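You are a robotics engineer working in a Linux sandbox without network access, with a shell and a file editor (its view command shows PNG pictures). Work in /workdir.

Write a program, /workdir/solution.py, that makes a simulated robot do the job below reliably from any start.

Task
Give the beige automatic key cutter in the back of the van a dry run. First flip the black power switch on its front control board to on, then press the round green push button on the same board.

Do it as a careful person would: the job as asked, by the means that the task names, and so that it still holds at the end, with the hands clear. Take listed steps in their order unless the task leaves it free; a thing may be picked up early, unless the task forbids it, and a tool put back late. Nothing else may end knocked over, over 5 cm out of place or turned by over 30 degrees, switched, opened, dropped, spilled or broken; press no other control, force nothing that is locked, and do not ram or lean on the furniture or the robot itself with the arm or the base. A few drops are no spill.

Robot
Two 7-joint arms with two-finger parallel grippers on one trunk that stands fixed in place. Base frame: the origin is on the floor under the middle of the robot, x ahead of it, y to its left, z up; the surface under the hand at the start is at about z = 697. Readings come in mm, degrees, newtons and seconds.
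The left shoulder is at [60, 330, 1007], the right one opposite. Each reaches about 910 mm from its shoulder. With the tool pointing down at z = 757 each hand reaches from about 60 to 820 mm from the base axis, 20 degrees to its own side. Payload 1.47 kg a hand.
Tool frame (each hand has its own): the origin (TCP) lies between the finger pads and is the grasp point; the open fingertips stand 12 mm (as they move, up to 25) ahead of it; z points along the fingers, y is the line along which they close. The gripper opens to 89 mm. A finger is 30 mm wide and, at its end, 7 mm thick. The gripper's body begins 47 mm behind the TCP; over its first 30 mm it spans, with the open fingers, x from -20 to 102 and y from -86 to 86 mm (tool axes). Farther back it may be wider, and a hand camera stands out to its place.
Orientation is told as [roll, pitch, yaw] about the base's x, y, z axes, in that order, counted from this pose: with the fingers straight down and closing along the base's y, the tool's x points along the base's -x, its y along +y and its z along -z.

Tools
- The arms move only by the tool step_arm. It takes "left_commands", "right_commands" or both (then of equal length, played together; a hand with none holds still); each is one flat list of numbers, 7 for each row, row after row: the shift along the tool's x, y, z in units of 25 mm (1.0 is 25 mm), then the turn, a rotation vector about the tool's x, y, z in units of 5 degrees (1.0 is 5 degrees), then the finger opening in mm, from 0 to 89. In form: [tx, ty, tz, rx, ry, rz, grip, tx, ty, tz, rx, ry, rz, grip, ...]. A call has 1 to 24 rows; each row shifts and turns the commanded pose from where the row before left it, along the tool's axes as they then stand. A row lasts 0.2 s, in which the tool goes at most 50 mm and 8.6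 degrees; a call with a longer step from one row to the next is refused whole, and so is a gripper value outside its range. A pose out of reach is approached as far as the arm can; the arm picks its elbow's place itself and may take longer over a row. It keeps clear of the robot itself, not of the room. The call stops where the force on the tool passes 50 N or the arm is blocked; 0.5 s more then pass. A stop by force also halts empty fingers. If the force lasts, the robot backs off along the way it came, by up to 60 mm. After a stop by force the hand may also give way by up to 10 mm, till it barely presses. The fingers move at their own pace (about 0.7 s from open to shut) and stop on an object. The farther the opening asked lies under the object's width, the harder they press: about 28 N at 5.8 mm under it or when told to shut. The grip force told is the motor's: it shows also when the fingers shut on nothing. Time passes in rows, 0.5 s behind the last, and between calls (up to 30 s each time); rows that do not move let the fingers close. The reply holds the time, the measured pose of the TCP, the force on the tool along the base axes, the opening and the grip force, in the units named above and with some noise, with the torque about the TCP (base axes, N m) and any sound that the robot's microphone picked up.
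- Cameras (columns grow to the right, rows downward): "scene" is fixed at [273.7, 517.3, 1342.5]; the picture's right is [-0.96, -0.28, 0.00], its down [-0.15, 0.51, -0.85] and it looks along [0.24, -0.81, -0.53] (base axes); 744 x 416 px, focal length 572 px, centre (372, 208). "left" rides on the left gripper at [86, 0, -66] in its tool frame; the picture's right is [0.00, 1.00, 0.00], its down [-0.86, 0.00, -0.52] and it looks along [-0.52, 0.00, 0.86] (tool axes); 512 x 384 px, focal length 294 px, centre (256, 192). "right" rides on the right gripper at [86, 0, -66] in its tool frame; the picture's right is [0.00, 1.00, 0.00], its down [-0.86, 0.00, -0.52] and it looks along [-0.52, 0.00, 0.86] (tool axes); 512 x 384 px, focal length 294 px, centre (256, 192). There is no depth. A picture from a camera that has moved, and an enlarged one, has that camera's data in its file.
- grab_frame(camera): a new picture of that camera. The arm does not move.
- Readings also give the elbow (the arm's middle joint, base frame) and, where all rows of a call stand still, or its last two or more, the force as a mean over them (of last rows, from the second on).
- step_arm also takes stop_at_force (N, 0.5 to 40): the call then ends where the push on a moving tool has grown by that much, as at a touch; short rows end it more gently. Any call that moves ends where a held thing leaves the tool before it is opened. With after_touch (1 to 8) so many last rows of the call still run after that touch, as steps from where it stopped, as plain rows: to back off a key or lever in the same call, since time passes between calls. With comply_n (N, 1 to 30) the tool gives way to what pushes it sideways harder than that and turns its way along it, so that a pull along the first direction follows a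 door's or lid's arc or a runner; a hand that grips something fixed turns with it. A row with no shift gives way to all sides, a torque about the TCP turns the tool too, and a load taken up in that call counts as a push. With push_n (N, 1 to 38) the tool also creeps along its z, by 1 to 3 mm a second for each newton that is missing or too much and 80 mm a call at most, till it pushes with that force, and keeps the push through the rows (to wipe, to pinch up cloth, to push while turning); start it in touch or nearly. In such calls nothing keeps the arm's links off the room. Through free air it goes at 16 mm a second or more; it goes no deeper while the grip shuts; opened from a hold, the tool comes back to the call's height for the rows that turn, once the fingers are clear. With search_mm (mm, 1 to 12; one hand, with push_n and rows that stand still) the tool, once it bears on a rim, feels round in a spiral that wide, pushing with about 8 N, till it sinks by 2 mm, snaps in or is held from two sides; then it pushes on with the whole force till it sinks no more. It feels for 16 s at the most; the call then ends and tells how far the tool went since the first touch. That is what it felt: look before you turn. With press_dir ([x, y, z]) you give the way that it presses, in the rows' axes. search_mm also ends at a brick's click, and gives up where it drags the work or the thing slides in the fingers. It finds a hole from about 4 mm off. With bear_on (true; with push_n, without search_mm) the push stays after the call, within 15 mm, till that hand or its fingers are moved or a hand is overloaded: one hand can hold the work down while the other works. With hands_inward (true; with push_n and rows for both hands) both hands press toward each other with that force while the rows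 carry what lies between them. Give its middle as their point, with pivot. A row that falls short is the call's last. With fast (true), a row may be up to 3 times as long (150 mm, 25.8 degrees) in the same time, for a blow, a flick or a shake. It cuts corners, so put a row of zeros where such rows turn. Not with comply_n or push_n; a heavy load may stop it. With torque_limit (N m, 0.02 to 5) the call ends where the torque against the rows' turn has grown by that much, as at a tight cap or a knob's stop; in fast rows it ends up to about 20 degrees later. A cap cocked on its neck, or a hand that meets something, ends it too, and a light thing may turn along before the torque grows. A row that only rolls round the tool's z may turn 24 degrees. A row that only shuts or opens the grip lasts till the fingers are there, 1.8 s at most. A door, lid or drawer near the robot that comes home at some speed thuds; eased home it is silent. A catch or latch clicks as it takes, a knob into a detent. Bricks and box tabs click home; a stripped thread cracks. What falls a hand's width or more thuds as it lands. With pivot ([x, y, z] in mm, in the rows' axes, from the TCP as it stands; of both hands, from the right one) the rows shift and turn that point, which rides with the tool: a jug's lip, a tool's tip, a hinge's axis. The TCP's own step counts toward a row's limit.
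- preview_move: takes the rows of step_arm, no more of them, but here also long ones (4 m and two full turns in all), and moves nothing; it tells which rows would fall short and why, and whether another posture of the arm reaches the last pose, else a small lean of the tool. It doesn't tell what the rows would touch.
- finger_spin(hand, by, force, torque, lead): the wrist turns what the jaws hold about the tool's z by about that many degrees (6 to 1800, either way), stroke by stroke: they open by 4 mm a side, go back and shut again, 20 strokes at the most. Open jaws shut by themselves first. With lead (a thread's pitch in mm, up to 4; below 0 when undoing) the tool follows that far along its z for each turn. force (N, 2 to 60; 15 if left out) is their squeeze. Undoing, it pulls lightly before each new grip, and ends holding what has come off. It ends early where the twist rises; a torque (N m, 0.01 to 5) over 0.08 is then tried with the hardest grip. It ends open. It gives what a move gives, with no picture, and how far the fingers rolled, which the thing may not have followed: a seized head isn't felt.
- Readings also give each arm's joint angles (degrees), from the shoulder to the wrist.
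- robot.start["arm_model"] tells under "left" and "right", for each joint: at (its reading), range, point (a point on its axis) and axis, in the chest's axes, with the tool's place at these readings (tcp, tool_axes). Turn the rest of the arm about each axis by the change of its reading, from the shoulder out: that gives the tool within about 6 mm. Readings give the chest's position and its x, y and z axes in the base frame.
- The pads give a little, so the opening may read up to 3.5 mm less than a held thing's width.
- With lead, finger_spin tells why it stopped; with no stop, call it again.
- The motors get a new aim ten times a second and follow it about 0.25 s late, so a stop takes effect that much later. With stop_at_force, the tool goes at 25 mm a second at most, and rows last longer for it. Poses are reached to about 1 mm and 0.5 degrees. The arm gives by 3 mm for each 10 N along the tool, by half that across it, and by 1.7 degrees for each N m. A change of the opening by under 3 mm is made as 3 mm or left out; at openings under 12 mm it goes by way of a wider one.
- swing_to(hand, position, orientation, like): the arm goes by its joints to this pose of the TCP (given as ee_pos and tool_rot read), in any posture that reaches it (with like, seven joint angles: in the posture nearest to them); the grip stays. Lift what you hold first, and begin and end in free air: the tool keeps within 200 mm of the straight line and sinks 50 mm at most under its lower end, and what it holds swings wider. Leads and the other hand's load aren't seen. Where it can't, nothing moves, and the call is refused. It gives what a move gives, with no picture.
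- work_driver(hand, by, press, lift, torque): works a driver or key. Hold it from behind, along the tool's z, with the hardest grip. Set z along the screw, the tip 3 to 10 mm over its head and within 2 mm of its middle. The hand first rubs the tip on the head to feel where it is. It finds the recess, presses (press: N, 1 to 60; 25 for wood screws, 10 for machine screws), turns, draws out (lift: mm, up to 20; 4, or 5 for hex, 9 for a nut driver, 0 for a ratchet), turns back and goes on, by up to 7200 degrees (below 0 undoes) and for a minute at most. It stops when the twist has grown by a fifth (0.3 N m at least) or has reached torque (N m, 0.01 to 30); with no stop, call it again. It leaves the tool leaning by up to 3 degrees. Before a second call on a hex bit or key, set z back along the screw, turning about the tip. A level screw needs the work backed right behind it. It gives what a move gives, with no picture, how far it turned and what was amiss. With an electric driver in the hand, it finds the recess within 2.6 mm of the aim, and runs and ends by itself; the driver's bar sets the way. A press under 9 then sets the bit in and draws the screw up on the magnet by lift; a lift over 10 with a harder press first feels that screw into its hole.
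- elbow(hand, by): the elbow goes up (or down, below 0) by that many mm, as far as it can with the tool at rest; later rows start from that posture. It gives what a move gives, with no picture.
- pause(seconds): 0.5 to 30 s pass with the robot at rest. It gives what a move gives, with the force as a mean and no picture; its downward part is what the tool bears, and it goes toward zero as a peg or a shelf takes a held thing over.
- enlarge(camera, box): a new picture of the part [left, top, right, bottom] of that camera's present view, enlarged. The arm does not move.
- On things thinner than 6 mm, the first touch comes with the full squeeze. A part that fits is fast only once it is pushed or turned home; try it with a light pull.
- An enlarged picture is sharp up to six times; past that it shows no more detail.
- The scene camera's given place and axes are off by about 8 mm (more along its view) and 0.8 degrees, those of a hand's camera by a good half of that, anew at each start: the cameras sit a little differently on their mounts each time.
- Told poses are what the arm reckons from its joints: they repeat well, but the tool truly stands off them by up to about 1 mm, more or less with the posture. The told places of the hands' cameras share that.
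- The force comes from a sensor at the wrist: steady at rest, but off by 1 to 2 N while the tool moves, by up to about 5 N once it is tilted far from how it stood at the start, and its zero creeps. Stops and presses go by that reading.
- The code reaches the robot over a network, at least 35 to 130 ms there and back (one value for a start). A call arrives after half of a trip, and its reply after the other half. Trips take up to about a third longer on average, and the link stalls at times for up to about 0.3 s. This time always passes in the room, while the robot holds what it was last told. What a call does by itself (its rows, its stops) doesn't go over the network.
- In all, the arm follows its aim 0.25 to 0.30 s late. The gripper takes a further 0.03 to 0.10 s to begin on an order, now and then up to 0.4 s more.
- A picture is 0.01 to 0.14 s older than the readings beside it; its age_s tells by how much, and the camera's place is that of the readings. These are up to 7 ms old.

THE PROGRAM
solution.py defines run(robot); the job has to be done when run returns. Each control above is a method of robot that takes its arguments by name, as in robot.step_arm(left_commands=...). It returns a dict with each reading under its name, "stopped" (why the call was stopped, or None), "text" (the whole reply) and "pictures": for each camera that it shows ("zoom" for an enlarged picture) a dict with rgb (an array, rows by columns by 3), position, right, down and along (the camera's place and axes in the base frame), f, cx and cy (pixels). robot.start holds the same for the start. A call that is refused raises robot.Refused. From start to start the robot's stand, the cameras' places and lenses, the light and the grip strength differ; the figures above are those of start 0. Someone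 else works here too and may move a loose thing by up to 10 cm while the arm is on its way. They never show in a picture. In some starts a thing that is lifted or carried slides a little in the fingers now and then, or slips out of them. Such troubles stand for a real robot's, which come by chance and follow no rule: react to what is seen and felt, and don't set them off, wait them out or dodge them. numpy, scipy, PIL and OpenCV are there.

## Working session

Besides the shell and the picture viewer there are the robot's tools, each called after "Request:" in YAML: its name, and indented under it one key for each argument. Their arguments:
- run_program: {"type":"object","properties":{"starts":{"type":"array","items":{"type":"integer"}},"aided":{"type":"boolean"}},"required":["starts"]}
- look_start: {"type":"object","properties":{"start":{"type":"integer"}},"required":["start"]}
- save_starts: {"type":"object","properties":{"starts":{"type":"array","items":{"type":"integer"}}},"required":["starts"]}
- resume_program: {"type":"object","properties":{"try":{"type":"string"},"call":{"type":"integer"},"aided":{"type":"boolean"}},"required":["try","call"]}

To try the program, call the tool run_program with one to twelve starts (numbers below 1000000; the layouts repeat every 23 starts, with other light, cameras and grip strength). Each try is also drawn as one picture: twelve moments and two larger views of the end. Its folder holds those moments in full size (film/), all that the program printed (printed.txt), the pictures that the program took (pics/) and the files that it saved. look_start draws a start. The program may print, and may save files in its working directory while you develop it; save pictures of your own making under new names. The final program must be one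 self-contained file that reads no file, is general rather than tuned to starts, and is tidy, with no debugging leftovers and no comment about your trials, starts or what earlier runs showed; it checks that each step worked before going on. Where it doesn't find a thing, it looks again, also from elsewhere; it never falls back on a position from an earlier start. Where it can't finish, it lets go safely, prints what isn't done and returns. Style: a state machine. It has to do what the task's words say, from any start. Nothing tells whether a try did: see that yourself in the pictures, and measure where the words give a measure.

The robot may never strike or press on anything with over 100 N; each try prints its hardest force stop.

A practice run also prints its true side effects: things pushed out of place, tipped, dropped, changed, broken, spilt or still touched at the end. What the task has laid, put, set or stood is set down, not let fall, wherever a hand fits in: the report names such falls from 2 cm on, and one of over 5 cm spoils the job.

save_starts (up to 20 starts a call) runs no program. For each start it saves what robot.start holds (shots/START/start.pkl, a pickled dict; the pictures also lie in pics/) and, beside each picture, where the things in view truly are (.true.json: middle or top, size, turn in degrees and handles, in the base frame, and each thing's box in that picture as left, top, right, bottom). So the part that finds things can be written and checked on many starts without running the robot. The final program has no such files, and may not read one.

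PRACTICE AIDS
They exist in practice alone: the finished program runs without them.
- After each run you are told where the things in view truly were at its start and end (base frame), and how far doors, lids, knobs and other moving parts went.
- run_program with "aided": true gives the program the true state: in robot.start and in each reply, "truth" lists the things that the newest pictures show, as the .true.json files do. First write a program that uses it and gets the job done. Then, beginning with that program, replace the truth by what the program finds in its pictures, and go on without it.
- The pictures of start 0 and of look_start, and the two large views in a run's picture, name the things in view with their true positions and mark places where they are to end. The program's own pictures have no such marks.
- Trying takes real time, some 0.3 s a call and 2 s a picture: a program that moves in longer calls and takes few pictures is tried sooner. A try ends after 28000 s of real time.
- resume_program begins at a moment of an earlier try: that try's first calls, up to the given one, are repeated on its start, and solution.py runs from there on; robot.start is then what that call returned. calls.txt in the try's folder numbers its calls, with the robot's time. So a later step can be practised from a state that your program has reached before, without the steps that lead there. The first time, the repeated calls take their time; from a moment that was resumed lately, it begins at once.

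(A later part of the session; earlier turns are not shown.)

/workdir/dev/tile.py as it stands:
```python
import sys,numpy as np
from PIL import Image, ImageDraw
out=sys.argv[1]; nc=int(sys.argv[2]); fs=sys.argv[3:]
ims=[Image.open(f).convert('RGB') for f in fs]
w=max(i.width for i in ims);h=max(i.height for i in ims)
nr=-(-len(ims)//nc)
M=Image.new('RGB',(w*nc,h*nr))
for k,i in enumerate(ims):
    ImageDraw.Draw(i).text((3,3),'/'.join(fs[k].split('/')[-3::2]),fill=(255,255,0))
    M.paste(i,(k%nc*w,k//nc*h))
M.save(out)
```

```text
truly, at the start (base frame, mm): automatic key cutter power switch middle [565.0, -3.0, 865.0], turned to -0.0 degrees (shut 0.0, open 50.0); automatic key cutter start button middle [586.0, -93.0, 872.0], slid to -0.0 (shut 0.0, open 2.0); decoder case middle [650.0, 350.0, 818.0], turned -84.0 degrees; automatic key cutter clamp jaw middle [568.0, -63.0, 776.0], slid to 0.0 (shut 0.0, open 6.0); automatic key cutter clamp knob middle [569.0, -88.0, 768.0], turned to 0.0 degrees (shut 0.0, open 180.0); automatic key cutter end mill middle [609.0, -40.0, 786.0], turned to -0.0 degrees (shut 0.0, open 360.0); automatic key cutter carriage middle [553.0, -50.0, 754.0], slid to 0.0 (shut 0.0, open 50.0); automatic key cutter middle [655.0, -45.0, 856.0], turned -88.0 degrees; code cutter clamp knob middle [556.0, -303.0, 763.0], turned to 0.0 degrees (shut 0.0, open 180.0); code cutter clamp jaw middle [580.0, -302.0, 771.0], slid to 0.0 (shut 0.0, open 6.0); code cutter depth slide middle [590.0, -283.0, 760.0], slid to 0.0 (shut 0.0, open 12.0); code cutter space crank middle [592.0, -209.0, 729.0], turned to 0.0 degrees (shut 0.0, open 1440.0); code cutter cross slide middle [586.0, -291.0, 746.0], slid to 0.0 (shut 0.0, open 17.0); code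 cutter depth crank middle [526.0, -333.0, 729.0], turned to 0.0 degrees (shut 0.0, open 360.0)
truly, at the end (base frame, mm): automatic key cutter power switch middle [565.0, -3.0, 878.0], turned to 49.9 degrees (shut 0.0, open 50.0); automatic key cutter start button middle [586.0, -93.0, 872.0], slid to -0.0 (shut 0.0, open 2.0); code cutter clamp knob middle [556.0, -303.0, 763.0], turned to 0.0 degrees (shut 0.0, open 180.0); code cutter clamp jaw middle [580.0, -302.0, 771.0], slid to 0.0 (shut 0.0, open 6.0); automatic key cutter clamp jaw middle [568.0, -63.0, 776.0], slid to 0.0 (shut 0.0, open 6.0); automatic key cutter end mill middle [609.0, -40.0, 786.0], turned to 0.0 degrees (shut 0.0, open 360.0); automatic key cutter carriage middle [553.0, -50.0, 754.0], slid to 0.0 (shut 0.0, open 50.0); code cutter depth crank middle [526.0, -333.0, 729.0], turned to 0.0 degrees (shut 0.0, open 360.0); code cutter depth slide middle [590.0, -283.0, 760.0], slid to 0.0 (shut 0.0, open 12.0); automatic key cutter clamp knob middle [569.0, -88.0, 768.0], turned to 0.0 degrees (shut 0.0, open 180.0); code cutter cross slide middle [586.0, -291.0, 746.0], slid to 0.0 (shut 0.0, open 17.0); decoder case middle [650.0, 350.0, 818.0], turned -84.0 degrees; automatic key cutter middle [655.0, -45.0, 856.0], turned -88.0 degrees; code cutter milling wheel middle [636.0, -311.0, 768.0], turned to 0.0 degrees (shut 0.0, open 360.0)
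truly, parts that move: automatic key cutter power switch turns from 0 (shut) to 50 (open) degrees: -0 at the start, -0 to 49.9 on the way, 49.9 at the end; automatic key cutter start button slides from 0 (shut) to 2 (open) mm: -0 at the start, -0 to 2 on the way, -0 at the end; automatic key cutter clamp jaw slides from 0 (shut) to 6 (open) mm: 0 at the start, 0 to 0 on the way, 0 at the end; automatic key cutter clamp knob turns from 0 (shut) to 180 (open) degrees: 0 at the start, 0 to 0 on the way, 0 at the end; automatic key cutter end mill turns from 0 (shut) to 360 (open) degrees: -0 at the start, -0 to -0 on the way, 0 at the end; automatic key cutter carriage slides from 0 (shut) to 50 (open) mm: 0 at the start, 0 to 0 on the way, 0 at the end; code cutter clamp knob turns from 0 (shut) to 180 (open) degrees: 0 at the start, 0 to 0 on the way, 0 at the end; code cutter clamp jaw slides from 0 (shut) to 6 (open) mm: 0 at the start, 0 to 0 on the way, 0 at the end
Done: the power switch is on and the green button has been pressed.

start 54321: the program ran to its end; ended at 56 s after 36 calls; force stops 0; side effects: none; picture: runs/009_start54321/film.png
truly, at the start (base frame, mm): automatic key cutter power switch middle [565.0, -3.0, 865.0], turned to -0.0 degrees (shut 0.0, open 50.0); automatic key cutter start button middle [586.0, -93.0, 872.0], slid to -0.0 (shut 0.0, open 2.0); automatic key cutter end mill middle [609.0, -40.0, 786.0], turned to -0.0 degrees (shut 0.0, open 360.0); automatic key cutter clamp jaw middle [568.0, -63.0, 776.0], slid to 0.0 (shut 0.0, open 6.0); automatic key cutter carriage middle [553.0, -50.0, 754.0], slid to 0.0 (shut 0.0, open 50.0); decoder case middle [650.0, 350.0, 818.0], turned -84.0 degrees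; automatic key cutter middle [655.0, -45.0, 856.0], turned -88.0 degrees; automatic key cutter clamp knob middle [569.0, -88.0, 768.0], turned to 0.0 degrees (shut 0.0, open 180.0); code cutter clamp knob middle [556.0, -303.0, 763.0], turned to 0.0 degrees (shut 0.0, open 180.0); code cutter clamp jaw middle [580.0, -302.0, 771.0], slid to 0.0 (shut 0.0, open 6.0); code cutter depth slide middle [590.0, -283.0, 760.0], slid to 0.0 (shut 0.0, open 12.0); code cutter space crank middle [592.0, -209.0, 729.0], turned to 0.0 degrees (shut 0.0, open 1440.0); code cutter cross slide middle [586.0, -291.0, 746.0], slid to 0.0 (shut 0.0, open 17.0); code cutter depth crank middle [526.0, -333.0, 729.0], turned to 0.0 degrees (shut 0.0, open 360.0)
truly, at the end (base frame, mm): automatic key cutter power switch middle [565.0, -3.0, 878.0], turned to 49.8 degrees (shut 0.0, open 50.0); automatic key cutter start button middle [586.0, -93.0, 872.0], slid to -0.0 (shut 0.0, open 2.0); code cutter clamp knob middle [556.0, -303.0, 763.0], turned to 0.0 degrees (shut 0.0, open 180.0); code cutter clamp jaw middle [580.0, -302.0, 771.0], slid to 0.0 (shut 0.0, open 6.0); automatic key cutter clamp jaw middle [568.0, -63.0, 776.0], slid to 0.0 (shut 0.0, open 6.0); automatic key cutter end mill middle [609.0, -40.0, 786.0], turned to 0.0 degrees (shut 0.0, open 360.0); automatic key cutter carriage middle [553.0, -50.0, 754.0], slid to 0.0 (shut 0.0, open 50.0); code cutter depth crank middle [526.0, -333.0, 729.0], turned to 0.0 degrees (shut 0.0, open 360.0); code cutter depth slide middle [590.0, -283.0, 760.0], slid to 0.0 (shut 0.0, open 12.0); automatic key cutter clamp knob middle [569.0, -88.0, 768.0], turned to 0.0 degrees (shut 0.0, open 180.0); code cutter cross slide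 middle [586.0, -291.0, 746.0], slid to 0.0 (shut 0.0, open 17.0); decoder case middle [650.0, 350.0, 818.0], turned -84.0 degrees; automatic key cutter middle [655.0, -45.0, 856.0], turned -88.0 degrees; code cutter milling wheel middle [636.0, -311.0, 768.0], turned to 0.0 degrees (shut 0.0, open 360.0)
truly, parts that move: automatic key cutter power switch turns from 0 (shut) to 50 (open) degrees: -0 at the start, -0 to 49.8 on the way, 49.8 at the end; automatic key cutter start button slides from 0 (shut) to 2 (open) mm: -0 at the start, -0 to 2 on the way, -0 at the end; automatic key cutter end mill turns from 0 (shut) to 360 (open) degrees: -0 at the start, -0 to -0 on the way, 0 at the end; automatic key cutter clamp jaw slides from 0 (shut) to 6 (open) mm: 0 at the start, 0 to 0 on the way, 0 at the end; automatic key cutter carriage slides from 0 (shut) to 50 (open) mm: 0 at the start, 0 to 0 on the way, 0 at the end; automatic key cutter clamp knob turns from 0 (shut) to 180 (open) degrees: 0 at the start, 0 to 0 on the way, 0 at the end; code cutter clamp knob turns from 0 (shut) to 180 (open) degrees: 0 at the start, 0 to 0 on the way, 0 at the end; code cutter clamp jaw slides from 0 (shut) to 6 (open) mm: 0 at the start, 0 to 0 on the way, 0 at the end
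Done: the power switch is on and the green button has been pressed.

start 99991: the program ran to its end; ended at 54 s after 36 calls; force stops 0; side effects: none; picture: runs/009_start99991/film.png
truly, at the start (base frame, mm): automatic key cutter power switch middle [565.0, 47.0, 865.0], turned to -0.0 degrees (shut 0.0, open 50.0); automatic key cutter start button middle [586.0, -42.0, 872.0], slid to -0.0 (shut 0.0, open 2.0); decoder case middle [650.0, 400.0, 818.0], turned -84.0 degrees; automatic key cutter end mill middle [609.0, 10.0, 786.0], turned to -0.0 degrees (shut 0.0, open 360.0); automatic key cutter clamp jaw middle [568.0, -13.0, 776.0], slid to 0.0 (shut 0.0, open 6.0); automatic key cutter carriage middle [553.0, 0.0, 754.0], slid to 0.0 (shut 0.0, open 50.0); automatic key cutter middle [655.0, 5.0, 856.0], turned -88.0 degrees; code cutter clamp knob middle [556.0, -253.0, 763.0], turned to 0.0 degrees (shut 0.0, open 180.0); code cutter clamp jaw middle [580.0, -252.0, 771.0], slid to 0.0 (shut 0.0, open 6.0); automatic key cutter clamp knob middle [569.0, -38.0, 768.0], turned to 0.0 degrees (shut 0.0, open 180.0); code cutter depth slide middle [590.0, -233.0, 760.0], slid to 0.0 (shut 0.0, open 12.0); code cutter depth crank middle [526.0, -283.0, 729.0], turned to 0.0 degrees (shut 0.0, open 360.0); code cutter cross slide middle [586.0, -241.0, 746.0], slid to 0.0 (shut 0.0, open 17.0); code cutter space crank middle [592.0, -159.0, 729.0], turned to 0.0 degrees (shut 0.0, open 1440.0); code cutter milling wheel middle [636.0, -261.0, 768.0], turned to 0.0 degrees (shut 0.0, open 360.0)
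truly, at the end (base frame, mm): automatic key cutter power switch middle [565.0, 47.0, 878.0], turned to 50.0 degrees (shut 0.0, open 50.0); automatic key cutter start button middle [586.0, -42.0, 872.0], slid to -0.0 (shut 0.0, open 2.0); automatic key cutter clamp jaw middle [568.0, -13.0, 776.0], slid to 0.0 (shut 0.0, open 6.0); automatic key cutter end mill middle [609.0, 10.0, 786.0], turned to 0.0 degrees (shut 0.0, open 360.0); automatic key cutter carriage middle [553.0, 0.0, 754.0], slid to 0.0 (shut 0.0, open 50.0); code cutter clamp knob middle [556.0, -253.0, 763.0], turned to 0.0 degrees (shut 0.0, open 180.0); automatic key cutter clamp knob middle [569.0, -38.0, 768.0], turned to 0.0 degrees (shut 0.0, open 180.0); code cutter clamp jaw middle [580.0, -252.0, 771.0], slid to 0.0 (shut 0.0, open 6.0); code cutter depth crank middle [526.0, -283.0, 729.0], turned to 0.0 degrees (shut 0.0, open 360.0); automatic key cutter middle [655.0, 5.0, 856.0], turned -88.0 degrees; code cutter depth slide middle [590.0, -233.0, 760.0], slid to 0.0 (shut 0.0, open 12.0); code cutter cross slide middle [586.0, -241.0, 746.0], slid to 0.0 (shut 0.0, open 17.0); code cutter milling wheel middle [636.0, -261.0, 768.0], turned to 0.0 degrees (shut 0.0, open 360.0)
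truly, parts that move: automatic key cutter power switch turns from 0 (shut) to 50 (open) degrees: -0 at the start, -0 to 50 on the way, 50 at the end; automatic key cutter start button slides from 0 (shut) to 2 (open) mm: -0 at the start, -0 to 2 on the way, -0 at the end; automatic key cutter end mill turns from 0 (shut) to 360 (open) degrees: -0 at the start, -0 to -0 on the way, 0 at the end; automatic key cutter clamp jaw slides from 0 (shut) to 6 (open) mm: 0 at the start, 0 to 0 on the way, 0 at the end; automatic key cutter carriage slides from 0 (shut) to 50 (open) mm: 0 at the start, 0 to 0 on the way, 0 at the end; code cutter clamp knob turns from 0 (shut) to 180 (open) degrees: 0 at the start, 0 to 0 on the way, 0 at the end; code cutter clamp jaw slides from 0 (shut) to 6 (open) mm: 0 at the start, 0 to 0 on the way, 0 at the end; automatic key cutter clamp knob turns from 0 (shut) to 180 (open) degrees: 0 at the start, 0 to 0 on the way, 0 at the end
Done: the power switch is on and the green button has been pressed.

start 314159: the program ran to its end; ended at 53 s after 36 calls; force stops 0; side effects: none; picture: runs/009_start314159/film.png
truly, at the start (base frame, mm): automatic key cutter power switch middle [565.0, -3.0, 865.0], turned to -0.0 degrees (shut 0.0, open 50.0); automatic key cutter start button middle [586.0, -92.0, 872.0], slid to -0.0 (shut 0.0, open 2.0); parts cup middle [669.0, -515.0, 975.0], turned -90.0 degrees; lock cylinder middle [669.0, -515.0, 967.0], turned -84.0 degrees; parts cup middle [747.0, -515.0, 975.0], turned -90.0 degrees; code cutter clamp jaw middle [580.0, -302.0, 771.0], slid to 0.0 (shut 0.0, open 6.0); code cutter clamp knob middle [556.0, -303.0, 763.0], turned to 0.0 degrees (shut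 0.0, open 180.0); code cutter milling wheel middle [636.0, -311.0, 768.0], turned to 0.0 degrees (shut 0.0, open 360.0); code cutter depth slide middle [590.0, -283.0, 760.0], slid to 0.0 (shut 0.0, open 12.0); code cutter motor switch middle [759.0, -377.0, 840.0], turned to -0.0 degrees (shut 0.0, open 50.0); code cutter cross slide middle [586.0, -291.0, 746.0], slid to 0.0 (shut 0.0, open 17.0); code cutter depth crank middle [526.0, -333.0, 729.0], turned to 0.0 degrees (shut 0.0, open 360.0); code cutter middle [684.0, -319.0, 783.0], turned -88.0 degrees; code cutter space crank middle [592.0, -209.0, 729.0], turned to 0.0 degrees (shut 0.0, open 1440.0); decoder case middle [650.0, 350.0, 818.0], turned -84.0 degrees; automatic key cutter clamp knob middle [569.0, -88.0, 768.0], turned to 0.0 degrees (shut 0.0, open 180.0)
truly, at the end (base frame, mm): automatic key cutter power switch middle [565.0, -3.0, 878.0], turned to 49.9 degrees (shut 0.0, open 50.0); automatic key cutter start button middle [586.0, -92.0, 872.0], slid to -0.0 (shut 0.0, open 2.0); code cutter clamp knob middle [556.0, -303.0, 763.0], turned to 0.0 degrees (shut 0.0, open 180.0); code cutter clamp jaw middle [580.0, -302.0, 771.0], slid to 0.0 (shut 0.0, open 6.0); parts cup middle [669.0, -515.0, 975.0], turned -90.0 degrees; automatic key cutter clamp jaw middle [568.0, -63.0, 776.0], slid to 0.0 (shut 0.0, open 6.0); lock cylinder middle [669.0, -515.0, 967.0], turned -84.0 degrees; automatic key cutter end mill middle [609.0, -40.0, 786.0], turned to 0.0 degrees (shut 0.0, open 360.0); automatic key cutter carriage middle [553.0, -50.0, 754.0], slid to 0.0 (shut 0.0, open 50.0); code cutter depth crank middle [526.0, -333.0, 729.0], turned to 0.0 degrees (shut 0.0, open 360.0);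 code cutter depth slide middle [590.0, -283.0, 760.0], slid to 0.0 (shut 0.0, open 12.0); automatic key cutter clamp knob middle [569.0, -88.0, 768.0], turned to 0.0 degrees (shut 0.0, open 180.0); code cutter cross slide middle [586.0, -291.0, 746.0], slid to 0.0 (shut 0.0, open 17.0); decoder case middle [650.0, 350.0, 818.0], turned -84.0 degrees; automatic key cutter middle [655.0, -45.0, 856.0], turned -88.0 degrees; code cutter milling wheel middle [636.0, -311.0, 768.0], turned to 0.0 degrees (shut 0.0, open 360.0)
truly, parts that move: automatic key cutter power switch turns from 0 (shut) to 50 (open) degrees: -0 at the start, -0 to 50 on the way, 49.9 at the end; automatic key cutter start button slides from 0 (shut) to 2 (open) mm: -0 at the start, -0 to 2 on the way, -0 at the end; code cutter clamp jaw slides from 0 (shut) to 6 (open) mm: 0 at the start, 0 to 0 on the way, 0 at the end; code cutter clamp knob turns from 0 (shut) to 180 (open) degrees: 0 at the start, 0 to 0 on the way, 0 at the end; code cutter milling wheel turns from 0 (shut) to 360 (open) degrees: 0 at the start, 0 to 0 on the way, 0 at the end; code cutter depth slide slides from 0 (shut) to 12 (open) mm: 0 at the start, 0 to 0 on the way, 0 at the end; code cutter motor switch turns from 0 (shut) to 50 (open) degrees: -0 at the start, -0 to -0 on the way, -0 at the end; code cutter cross slide slides from 0 (shut) to 17 (open) mm: 0 at the start, 0 to 0 on the way, 0 at the end
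Done: the power switch is on and the green button has been pressed.

start 577215: the program ran to its end; ended at 53 s after 36 calls; force stops 0; side effects: none; picture: runs/009_start577215/film.png
truly, at the start (base frame, mm): automatic key cutter power switch middle [565.0, 47.0, 865.0], turned to -0.0 degrees (shut 0.0, open 50.0); automatic key cutter start button middle [586.0, -43.0, 872.0], slid to -0.0 (shut 0.0, open 2.0); code cutter clamp knob middle [556.0, -253.0, 763.0], turned to 0.0 degrees (shut 0.0, open 180.0); code cutter clamp jaw middle [580.0, -252.0, 771.0], slid to 0.0 (shut 0.0, open 6.0); code cutter depth slide middle [590.0, -233.0, 760.0], slid to 0.0 (shut 0.0, open 12.0); automatic key cutter clamp knob middle [569.0, -38.0, 768.0], turned to 0.0 degrees (shut 0.0, open 180.0); automatic key cutter clamp jaw middle [568.0, -13.0, 776.0], slid to 0.0 (shut 0.0, open 6.0); code cutter cross slide middle [586.0, -241.0, 746.0], slid to 0.0 (shut 0.0, open 17.0); automatic key cutter end mill middle [609.0, 10.0, 786.0], turned to -0.0 degrees (shut 0.0, open 360.0); code cutter depth crank middle [526.0, -283.0, 729.0], turned to 0.0 degrees (shut 0.0, open 360.0); code cutter space crank middle [592.0, -159.0, 729.0], turned to 0.0 degrees (shut 0.0, open 1440.0); automatic key cutter carriage middle [553.0, 0.0, 754.0], slid to 0.0 (shut 0.0, open 50.0); code cutter milling wheel middle [636.0, -261.0, 768.0], turned to 0.0 degrees (shut 0.0, open 360.0); automatic key cutter middle [655.0, 5.0, 856.0], turned -88.0 degrees; parts cup middle [669.0, -466.0, 975.0], turned -90.0 degrees; decoder case middle [650.0, 400.0, 818.0], turned -84.0 degrees
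truly, at the end (base frame, mm): automatic key cutter power switch middle [565.0, 47.0, 878.0], turned to 49.9 degrees (shut 0.0, open 50.0); automatic key cutter start button middle [586.0, -43.0, 872.0], slid to -0.0 (shut 0.0, open 2.0); parts cup middle [669.0, -466.0, 975.0], turned -90.0 degrees; automatic key cutter clamp jaw middle [568.0, -13.0, 776.0], slid to 0.0 (shut 0.0, open 6.0); automatic key cutter end mill middle [609.0, 10.0, 786.0], turned to 0.0 degrees (shut 0.0, open 360.0); automatic key cutter carriage middle [553.0, 0.0, 754.0], slid to 0.0 (shut 0.0, open 50.0); automatic key cutter clamp knob middle [569.0, -38.0, 768.0], turned to 0.0 degrees (shut 0.0, open 180.0); code cutter clamp knob middle [556.0, -253.0, 763.0], turned to 0.0 degrees (shut 0.0, open 180.0); code cutter clamp jaw middle [580.0, -252.0, 771.0], slid to 0.0 (shut 0.0, open 6.0); code cutter depth crank middle [526.0, -283.0, 729.0], turned to 0.0 degrees (shut 0.0, open 360.0); automatic key cutter middle [655.0, 5.0, 856.0], turned -88.0 degrees; parts cup middle [669.0, -539.0, 975.0], turned -90.0 degrees; code cutter depth slide middle [590.0, -233.0, 760.0], slid to 0.0 (shut 0.0, open 12.0); code cutter cross slide middle [586.0, -241.0, 746.0], slid to 0.0 (shut 0.0, open 17.0); code cutter milling wheel middle [636.0, -261.0, 768.0], turned to 0.0 degrees (shut 0.0, open 360.0)
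truly, parts that move: automatic key cutter power switch turns from 0 (shut) to 50 (open) degrees: -0 at the start, -0 to 49.9 on the way, 49.9 at the end; automatic key cutter start button slides from 0 (shut) to 2 (open) mm: -0 at the start, -0 to 2 on the way, -0 at the end; code cutter clamp knob turns from 0 (shut) to 180 (open) degrees: 0 at the start, 0 to 0 on the way, 0 at the end; code cutter clamp jaw slides from 0 (shut) to 6 (open) mm: 0 at the start, 0 to 0 on the way, 0 at the end; code cutter depth slide slides from 0 (shut) to 12 (open) mm: 0 at the start, 0 to 0 on the way, 0 at the end; automatic key cutter clamp knob turns from 0 (shut) to 180 (open) degrees: 0 at the start, 0 to 0 on the way, 0 at the end; automatic key cutter clamp jaw slides from 0 (shut) to 6 (open) mm: 0 at the start, 0 to 0 on the way, 0 at the end; code cutter cross slide slides from 0 (shut) to 17 (open) mm: 0 at the start, 0 to 0 on the way, 0 at the end
Done: the power switch is on and the green button has been pressed.

start 861803: the program ran to its end; ended at 57 s after 36 calls; force stops 0; side effects: none; picture: runs/009_start861803/film.png
truly, at the start (base frame, mm): automatic key cutter power switch middle [565.0, -3.0, 865.0], turned to -0.0 degrees (shut 0.0, open 50.0); automatic key cutter start button middle [586.0, -93.0, 872.0], slid to -0.0 (shut 0.0, open 2.0); automatic key cutter end mill middle [609.0, -40.0, 786.0], turned to -0.0 degrees (shut 0.0, open 360.0); automatic key cutter clamp jaw middle [568.0, -63.0, 776.0], slid to 0.0 (shut 0.0, open 6.0); automatic key cutter carriage middle [553.0, -50.0, 754.0], slid to 0.0 (shut 0.0, open 50.0); automatic key cutter middle [655.0, -45.0, 856.0], turned -88.0 degrees; automatic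 key cutter clamp knob middle [569.0, -88.0, 768.0], turned to 0.0 degrees (shut 0.0, open 180.0); code cutter clamp knob middle [556.0, -303.0, 763.0], turned to 0.0 degrees (shut 0.0, open 180.0); code cutter clamp jaw middle [580.0, -302.0, 771.0], slid to 0.0 (shut 0.0, open 6.0); code cutter depth slide middle [590.0, -283.0, 760.0], slid to 0.0 (shut 0.0, open 12.0); decoder case middle [650.0, 350.0, 818.0], turned -84.0 degrees; code cutter cross slide middle [586.0, -291.0, 746.0], slid to 0.0 (shut 0.0, open 17.0); code cutter depth crank middle [526.0, -333.0, 729.0], turned to 0.0 degrees (shut 0.0, open 360.0); code cutter space crank middle [592.0, -209.0, 729.0], turned to 0.0 degrees (shut 0.0, open 1440.0); code cutter milling wheel middle [636.0, -311.0, 768.0], turned to 0.0 degrees (shut 0.0, open 360.0); code cutter middle [684.0, -319.0, 783.0], turned -88.0 degrees
truly, at the end (base frame, mm): automatic key cutter power switch middle [565.0, -3.0, 878.0], turned to 49.9 degrees (shut 0.0, open 50.0); automatic key cutter start button middle [586.0, -93.0, 872.0], slid to -0.0 (shut 0.0, open 2.0); code cutter clamp knob middle [556.0, -303.0, 763.0], turned to 0.0 degrees (shut 0.0, open 180.0); code cutter clamp jaw middle [580.0, -302.0, 771.0], slid to 0.0 (shut 0.0, open 6.0); automatic key cutter clamp jaw middle [568.0, -63.0, 776.0], slid to 0.0 (shut 0.0, open 6.0); automatic key cutter end mill middle [609.0, -40.0, 786.0], turned to 0.0 degrees (shut 0.0, open 360.0); automatic key cutter carriage middle [553.0, -50.0, 754.0], slid to 0.0 (shut 0.0, open 50.0); code cutter depth crank middle [526.0, -333.0, 729.0], turned to 0.0 degrees (shut 0.0, open 360.0); code cutter depth slide middle [590.0, -283.0, 760.0], slid to 0.0 (shut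 0.0, open 12.0); automatic key cutter clamp knob middle [569.0, -88.0, 768.0], turned to 0.0 degrees (shut 0.0, open 180.0); code cutter cross slide middle [586.0, -291.0, 746.0], slid to 0.0 (shut 0.0, open 17.0); decoder case middle [650.0, 350.0, 818.0], turned -84.0 degrees; automatic key cutter middle [655.0, -45.0, 856.0], turned -88.0 degrees; code cutter milling wheel middle [636.0, -311.0, 768.0], turned to 0.0 degrees (shut 0.0, open 360.0)
truly, parts that move: automatic key cutter power switch turns from 0 (shut) to 50 (open) degrees: -0 at the start, -0 to 49.9 on the way, 49.9 at the end; automatic key cutter start button slides from 0 (shut) to 2 (open) mm: -0 at the start, -0 to 2 on the way, -0 at the end; automatic key cutter end mill turns from 0 (shut) to 360 (open) degrees: -0 at the start, -0 to -0 on the way, 0 at the end; automatic key cutter clamp jaw slides from 0 (shut) to 6 (open) mm: 0 at the start, 0 to 0 on the way, 0 at the end; automatic key cutter carriage slides from 0 (shut) to 50 (open) mm: 0 at the start, 0 to 0 on the way, 0 at the end; automatic key cutter clamp knob turns from 0 (shut) to 180 (open) degrees: 0 at the start, 0 to 0 on the way, 0 at the end; code cutter clamp knob turns from 0 (shut) to 180 (open) degrees: 0 at the start, 0 to 0 on the way, 0 at the end; code cutter clamp jaw slides from 0 (shut) to 6 (open) mm: 0 at the start, 0 to 0 on the way, 0 at the end
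Done: the power switch is on and the green button has been pressed.
```

```bash
cd /workdir && files=""; for d in runs/009_*; do files="$files $(ls $d/pics/*left*.png | tail -1)"; done; echo $files; python dev/tile.py dev/end_views.png 4 $files
```

```text
runs/009_start101/pics/041_left.png runs/009_start1033/pics/041_left.png runs/009_start12345/pics/041_left.png runs/009_start237/pics/041_left.png runs/009_start28657/pics/041_left.png runs/009_start314159/pics/041_left.png runs/009_start4242/pics/041_left.png runs/009_start54321/pics/042_left.png runs/009_start577215/pics/041_left.png runs/009_start7919/pics/042_left.png runs/009_start861803/pics/042_left.png runs/009_start99991/pics/041_left.png
```

View /workdir/dev/end_views.png

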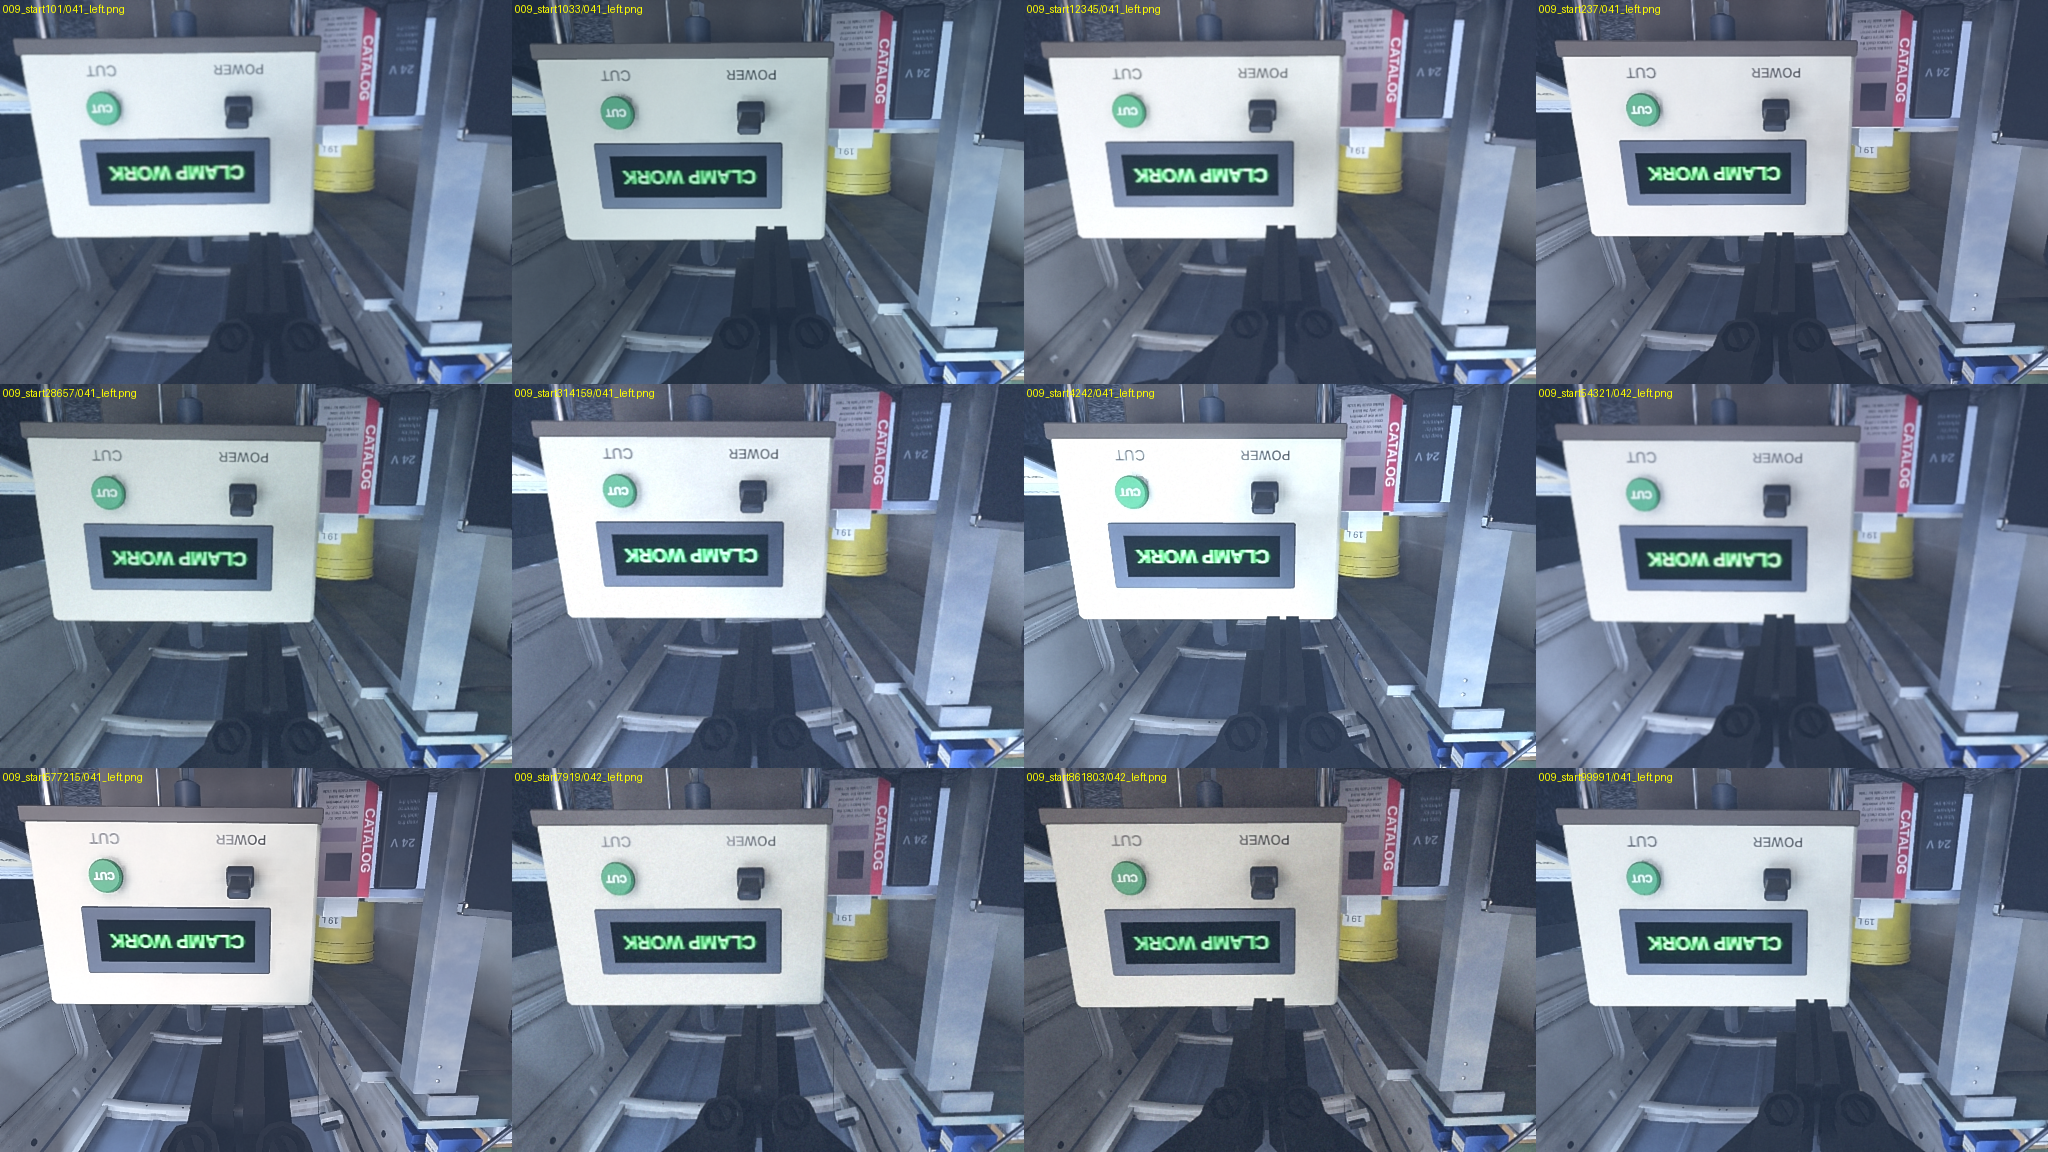

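Request:
run_program:
  starts: [33,16,17,19,20,21,22,660010,720481,999983]

```text
start 33: the program ran to its end; ended at 54 s after 36 calls; force stops 0; side effects: none; picture: runs/010_start33/film.png
truly, at the start (base frame, mm): automatic key cutter power switch middle [565.0, 47.0, 865.0], turned to -0.0 degrees (shut 0.0, open 50.0); automatic key cutter start button middle [586.0, -43.0, 872.0], slid to -0.0 (shut 0.0, open 2.0); code cutter clamp knob middle [556.0, -253.0, 763.0], turned to 0.0 degrees (shut 0.0, open 180.0); code cutter clamp jaw middle [580.0, -252.0, 771.0], slid to 0.0 (shut 0.0, open 6.0); code cutter depth slide middle [590.0, -233.0, 760.0], slid to 0.0 (shut 0.0, open 12.0); code cutter cross slide middle [586.0, -241.0, 746.0], slid to 0.0 (shut 0.0, open 17.0); code cutter depth crank middle [526.0, -283.0, 729.0], turned to 0.0 degrees (shut 0.0, open 360.0); automatic key cutter end mill middle [609.0, 10.0, 786.0], turned to -0.0 degrees (shut 0.0, open 360.0); automatic key cutter clamp jaw middle [568.0, -13.0, 776.0], slid to 0.0 (shut 0.0, open 6.0); automatic key cutter clamp knob middle [569.0, -38.0, 768.0], turned to 0.0 degrees (shut 0.0, open 180.0); automatic key cutter carriage middle [553.0, 0.0, 754.0], slid to 0.0 (shut 0.0, open 50.0); code cutter milling wheel middle [636.0, -261.0, 768.0], turned to 0.0 degrees (shut 0.0, open 360.0); code cutter space crank middle [592.0, -159.0, 729.0], turned to 0.0 degrees (shut 0.0, open 1440.0); automatic key cutter middle [655.0, 5.0, 856.0], turned -88.0 degrees; decoder case middle [650.0, 400.0, 818.0], turned -84.0 degrees; code cutter middle [684.0, -269.0, 783.0], turned -88.0 degrees
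truly, at the end (base frame, mm): automatic key cutter power switch middle [565.0, 47.0, 878.0], turned to 49.9 degrees (shut 0.0, open 50.0); automatic key cutter start button middle [586.0, -43.0, 872.0], slid to -0.0 (shut 0.0, open 2.0); automatic key cutter clamp jaw middle [568.0, -13.0, 776.0], slid to 0.0 (shut 0.0, open 6.0); automatic key cutter end mill middle [609.0, 10.0, 786.0], turned to 0.0 degrees (shut 0.0, open 360.0); automatic key cutter carriage middle [553.0, 0.0, 754.0], slid to 0.0 (shut 0.0, open 50.0); automatic key cutter clamp knob middle [569.0, -38.0, 768.0], turned to 0.0 degrees (shut 0.0, open 180.0); code cutter clamp knob middle [556.0, -253.0, 763.0], turned to 0.0 degrees (shut 0.0, open 180.0); code cutter clamp jaw middle [580.0, -252.0, 771.0], slid to 0.0 (shut 0.0, open 6.0); code cutter depth crank middle [526.0, -283.0, 729.0], turned to 0.0 degrees (shut 0.0, open 360.0); automatic key cutter middle [655.0, 5.0, 856.0], turned -88.0 degrees; code cutter depth slide middle [590.0, -233.0, 760.0], slid to 0.0 (shut 0.0, open 12.0); code cutter cross slide middle [586.0, -241.0, 746.0], slid to 0.0 (shut 0.0, open 17.0); code cutter milling wheel middle [636.0, -261.0, 768.0], turned to 0.0 degrees (shut 0.0, open 360.0)
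truly, parts that move: automatic key cutter power switch turns from 0 (shut) to 50 (open) degrees: -0 at the start, -0 to 49.9 on the way, 49.9 at the end; automatic key cutter start button slides from 0 (shut) to 2 (open) mm: -0 at the start, -0 to 2 on the way, -0 at the end; code cutter clamp knob turns from 0 (shut) to 180 (open) degrees: 0 at the start, 0 to 0 on the way, 0 at the end; code cutter clamp jaw slides from 0 (shut) to 6 (open) mm: 0 at the start, 0 to 0 on the way, 0 at the end; code cutter depth slide slides from 0 (shut) to 12 (open) mm: 0 at the start, 0 to 0 on the way, 0 at the end; code cutter cross slide slides from 0 (shut) to 17 (open) mm: 0 at the start, 0 to 0 on the way, 0 at the end; code cutter depth crank turns from 0 (shut) to 360 (open) degrees: 0 at the start, 0 to 0 on the way, 0 at the end; automatic key cutter end mill turns from 0 (shut) to 360 (open) degrees: -0 at the start, -0 to -0 on the way, 0 at the end
Done: the power switch is on and the green button has been pressed.

start 16: the program ran to its end; ended at 55 s after 36 calls; force stops 0; side effects: none; picture: runs/010_start16/film.png
truly, at the start (base frame, mm): automatic key cutter power switch middle [565.0, -3.0, 865.0], turned to -0.0 degrees (shut 0.0, open 50.0); automatic key cutter start button middle [586.0, -93.0, 872.0], slid to -0.0 (shut 0.0, open 2.0); code cutter clamp knob middle [556.0, -303.0, 763.0], turned to 0.0 degrees (shut 0.0, open 180.0); code cutter clamp jaw middle [580.0, -302.0, 771.0], slid to 0.0 (shut 0.0, open 6.0); automatic key cutter end mill middle [609.0, -40.0, 786.0], turned to -0.0 degrees (shut 0.0, open 360.0); automatic key cutter clamp jaw middle [568.0, -63.0, 776.0], slid to 0.0 (shut 0.0, open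 6.0); automatic key cutter carriage middle [553.0, -50.0, 754.0], slid to 0.0 (shut 0.0, open 50.0); code cutter depth slide middle [590.0, -283.0, 760.0], slid to 0.0 (shut 0.0, open 12.0); code cutter depth crank middle [526.0, -333.0, 729.0], turned to 0.0 degrees (shut 0.0, open 360.0); code cutter cross slide middle [586.0, -291.0, 746.0], slid to 0.0 (shut 0.0, open 17.0); automatic key cutter clamp knob middle [569.0, -88.0, 768.0], turned to 0.0 degrees (shut 0.0, open 180.0); automatic key cutter middle [655.0, -45.0, 856.0], turned -88.0 degrees; code cutter milling wheel middle [636.0, -311.0, 768.0], turned to 0.0 degrees (shut 0.0, open 360.0); decoder case middle [650.0, 350.0, 818.0], turned -84.0 degrees; code cutter space crank middle [592.0, -209.0, 729.0], turned to 0.0 degrees (shut 0.0, open 1440.0); code cutter middle [684.0, -319.0, 783.0], turned -88.0 degrees
truly, at the end (base frame, mm): automatic key cutter power switch middle [565.0, -3.0, 878.0], turned to 49.9 degrees (shut 0.0, open 50.0); automatic key cutter start button middle [586.0, -93.0, 872.0], slid to -0.0 (shut 0.0, open 2.0); code cutter clamp knob middle [556.0, -303.0, 763.0], turned to 0.0 degrees (shut 0.0, open 180.0); code cutter clamp jaw middle [580.0, -302.0, 771.0], slid to 0.0 (shut 0.0, open 6.0); automatic key cutter clamp jaw middle [568.0, -63.0, 776.0], slid to 0.0 (shut 0.0, open 6.0); automatic key cutter end mill middle [609.0, -40.0, 786.0], turned to 0.0 degrees (shut 0.0, open 360.0); automatic key cutter carriage middle [553.0, -50.0, 754.0], slid to 0.0 (shut 0.0, open 50.0); code cutter depth crank middle [526.0, -333.0, 729.0], turned to 0.0 degrees (shut 0.0, open 360.0); code cutter depth slide middle [590.0, -283.0, 760.0], slid to 0.0 (shut 0.0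, open 12.0); automatic key cutter clamp knob middle [569.0, -88.0, 768.0], turned to 0.0 degrees (shut 0.0, open 180.0); code cutter cross slide middle [586.0, -291.0, 746.0], slid to 0.0 (shut 0.0, open 17.0); decoder case middle [650.0, 350.0, 818.0], turned -84.0 degrees; automatic key cutter middle [655.0, -45.0, 856.0], turned -88.0 degrees; code cutter milling wheel middle [636.0, -311.0, 768.0], turned to 0.0 degrees (shut 0.0, open 360.0)
truly, parts that move: automatic key cutter power switch turns from 0 (shut) to 50 (open) degrees: -0 at the start, -0 to 49.9 on the way, 49.9 at the end; automatic key cutter start button slides from 0 (shut) to 2 (open) mm: -0 at the start, -0 to 2 on the way, -0 at the end; code cutter clamp knob turns from 0 (shut) to 180 (open) degrees: 0 at the start, 0 to 0 on the way, 0 at the end; code cutter clamp jaw slides from 0 (shut) to 6 (open) mm: 0 at the start, 0 to 0 on the way, 0 at the end; automatic key cutter end mill turns from 0 (shut) to 360 (open) degrees: -0 at the start, -0 to -0 on the way, 0 at the end; automatic key cutter clamp jaw slides from 0 (shut) to 6 (open) mm: 0 at the start, 0 to 0 on the way, 0 at the end; automatic key cutter carriage slides from 0 (shut) to 50 (open) mm: 0 at the start, 0 to 0 on the way, 0 at the end; code cutter depth slide slides from 0 (shut) to 12 (open) mm: 0 at the start, 0 to 0 on the way, 0 at the end
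Done: the power switch is on and the green button has been pressed.

start 17: the program ran to its end; ended at 54 s after 36 calls; force stops 0; side effects: none; picture: runs/010_start17/film.png
truly, at the start (base frame, mm): automatic key cutter power switch middle [565.0, 47.0, 865.0], turned to -0.0 degrees (shut 0.0, open 50.0); automatic key cutter start button middle [586.0, -43.0, 872.0], slid to -0.0 (shut 0.0, open 2.0); automatic key cutter end mill middle [609.0, 10.0, 786.0], turned to -0.0 degrees (shut 0.0, open 360.0); automatic key cutter clamp jaw middle [568.0, -13.0, 776.0], slid to 0.0 (shut 0.0, open 6.0); code cutter clamp knob middle [556.0, -253.0, 763.0], turned to 0.0 degrees (shut 0.0, open 180.0); automatic key cutter carriage middle [553.0, 0.0, 754.0], slid to 0.0 (shut 0.0, open 50.0); code cutter clamp jaw middle [580.0, -252.0, 771.0], slid to 0.0 (shut 0.0, open 6.0); code cutter depth slide middle [590.0, -233.0, 760.0], slid to 0.0 (shut 0.0, open 12.0); automatic key cutter clamp knob middle [569.0, -38.0, 768.0], turned to 0.0 degrees (shut 0.0, open 180.0); automatic key cutter middle [655.0, 5.0, 856.0], turned -88.0 degrees; code cutter cross slide middle [586.0, -241.0, 746.0], slid to 0.0 (shut 0.0, open 17.0); code cutter depth crank middle [526.0, -283.0, 729.0], turned to 0.0 degrees (shut 0.0, open 360.0); code cutter milling wheel middle [636.0, -261.0, 768.0], turned to 0.0 degrees (shut 0.0, open 360.0); code cutter space crank middle [592.0, -159.0, 729.0], turned to 0.0 degrees (shut 0.0, open 1440.0); decoder case middle [650.0, 400.0, 818.0], turned -84.0 degrees; code cutter motor switch middle [759.0, -327.0, 840.0], turned to -0.0 degrees (shut 0.0, open 50.0)
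truly, at the end (base frame, mm): automatic key cutter power switch middle [565.0, 47.0, 878.0], turned to 50.0 degrees (shut 0.0, open 50.0); automatic key cutter start button middle [586.0, -43.0, 872.0], slid to -0.0 (shut 0.0, open 2.0); automatic key cutter clamp jaw middle [568.0, -13.0, 776.0], slid to 0.0 (shut 0.0, open 6.0); automatic key cutter end mill middle [609.0, 10.0, 786.0], turned to 0.0 degrees (shut 0.0, open 360.0); automatic key cutter carriage middle [553.0, 0.0, 754.0], slid to 0.0 (shut 0.0, open 50.0); code cutter clamp knob middle [556.0, -253.0, 763.0], turned to 0.0 degrees (shut 0.0, open 180.0); automatic key cutter clamp knob middle [569.0, -38.0, 768.0], turned to 0.0 degrees (shut 0.0, open 180.0); code cutter clamp jaw middle [580.0, -252.0, 771.0], slid to 0.0 (shut 0.0, open 6.0); code cutter depth crank middle [526.0, -283.0, 729.0], turned to 0.0 degrees (shut 0.0, open 360.0); automatic key cutter middle [655.0, 5.0, 856.0], turned -88.0 degrees; code cutter depth slide middle [590.0, -233.0, 760.0], slid to 0.0 (shut 0.0, open 12.0); code cutter cross slide middle [586.0, -241.0, 746.0], slid to 0.0 (shut 0.0, open 17.0); code cutter milling wheel middle [636.0, -261.0, 768.0], turned to 0.0 degrees (shut 0.0, open 360.0)
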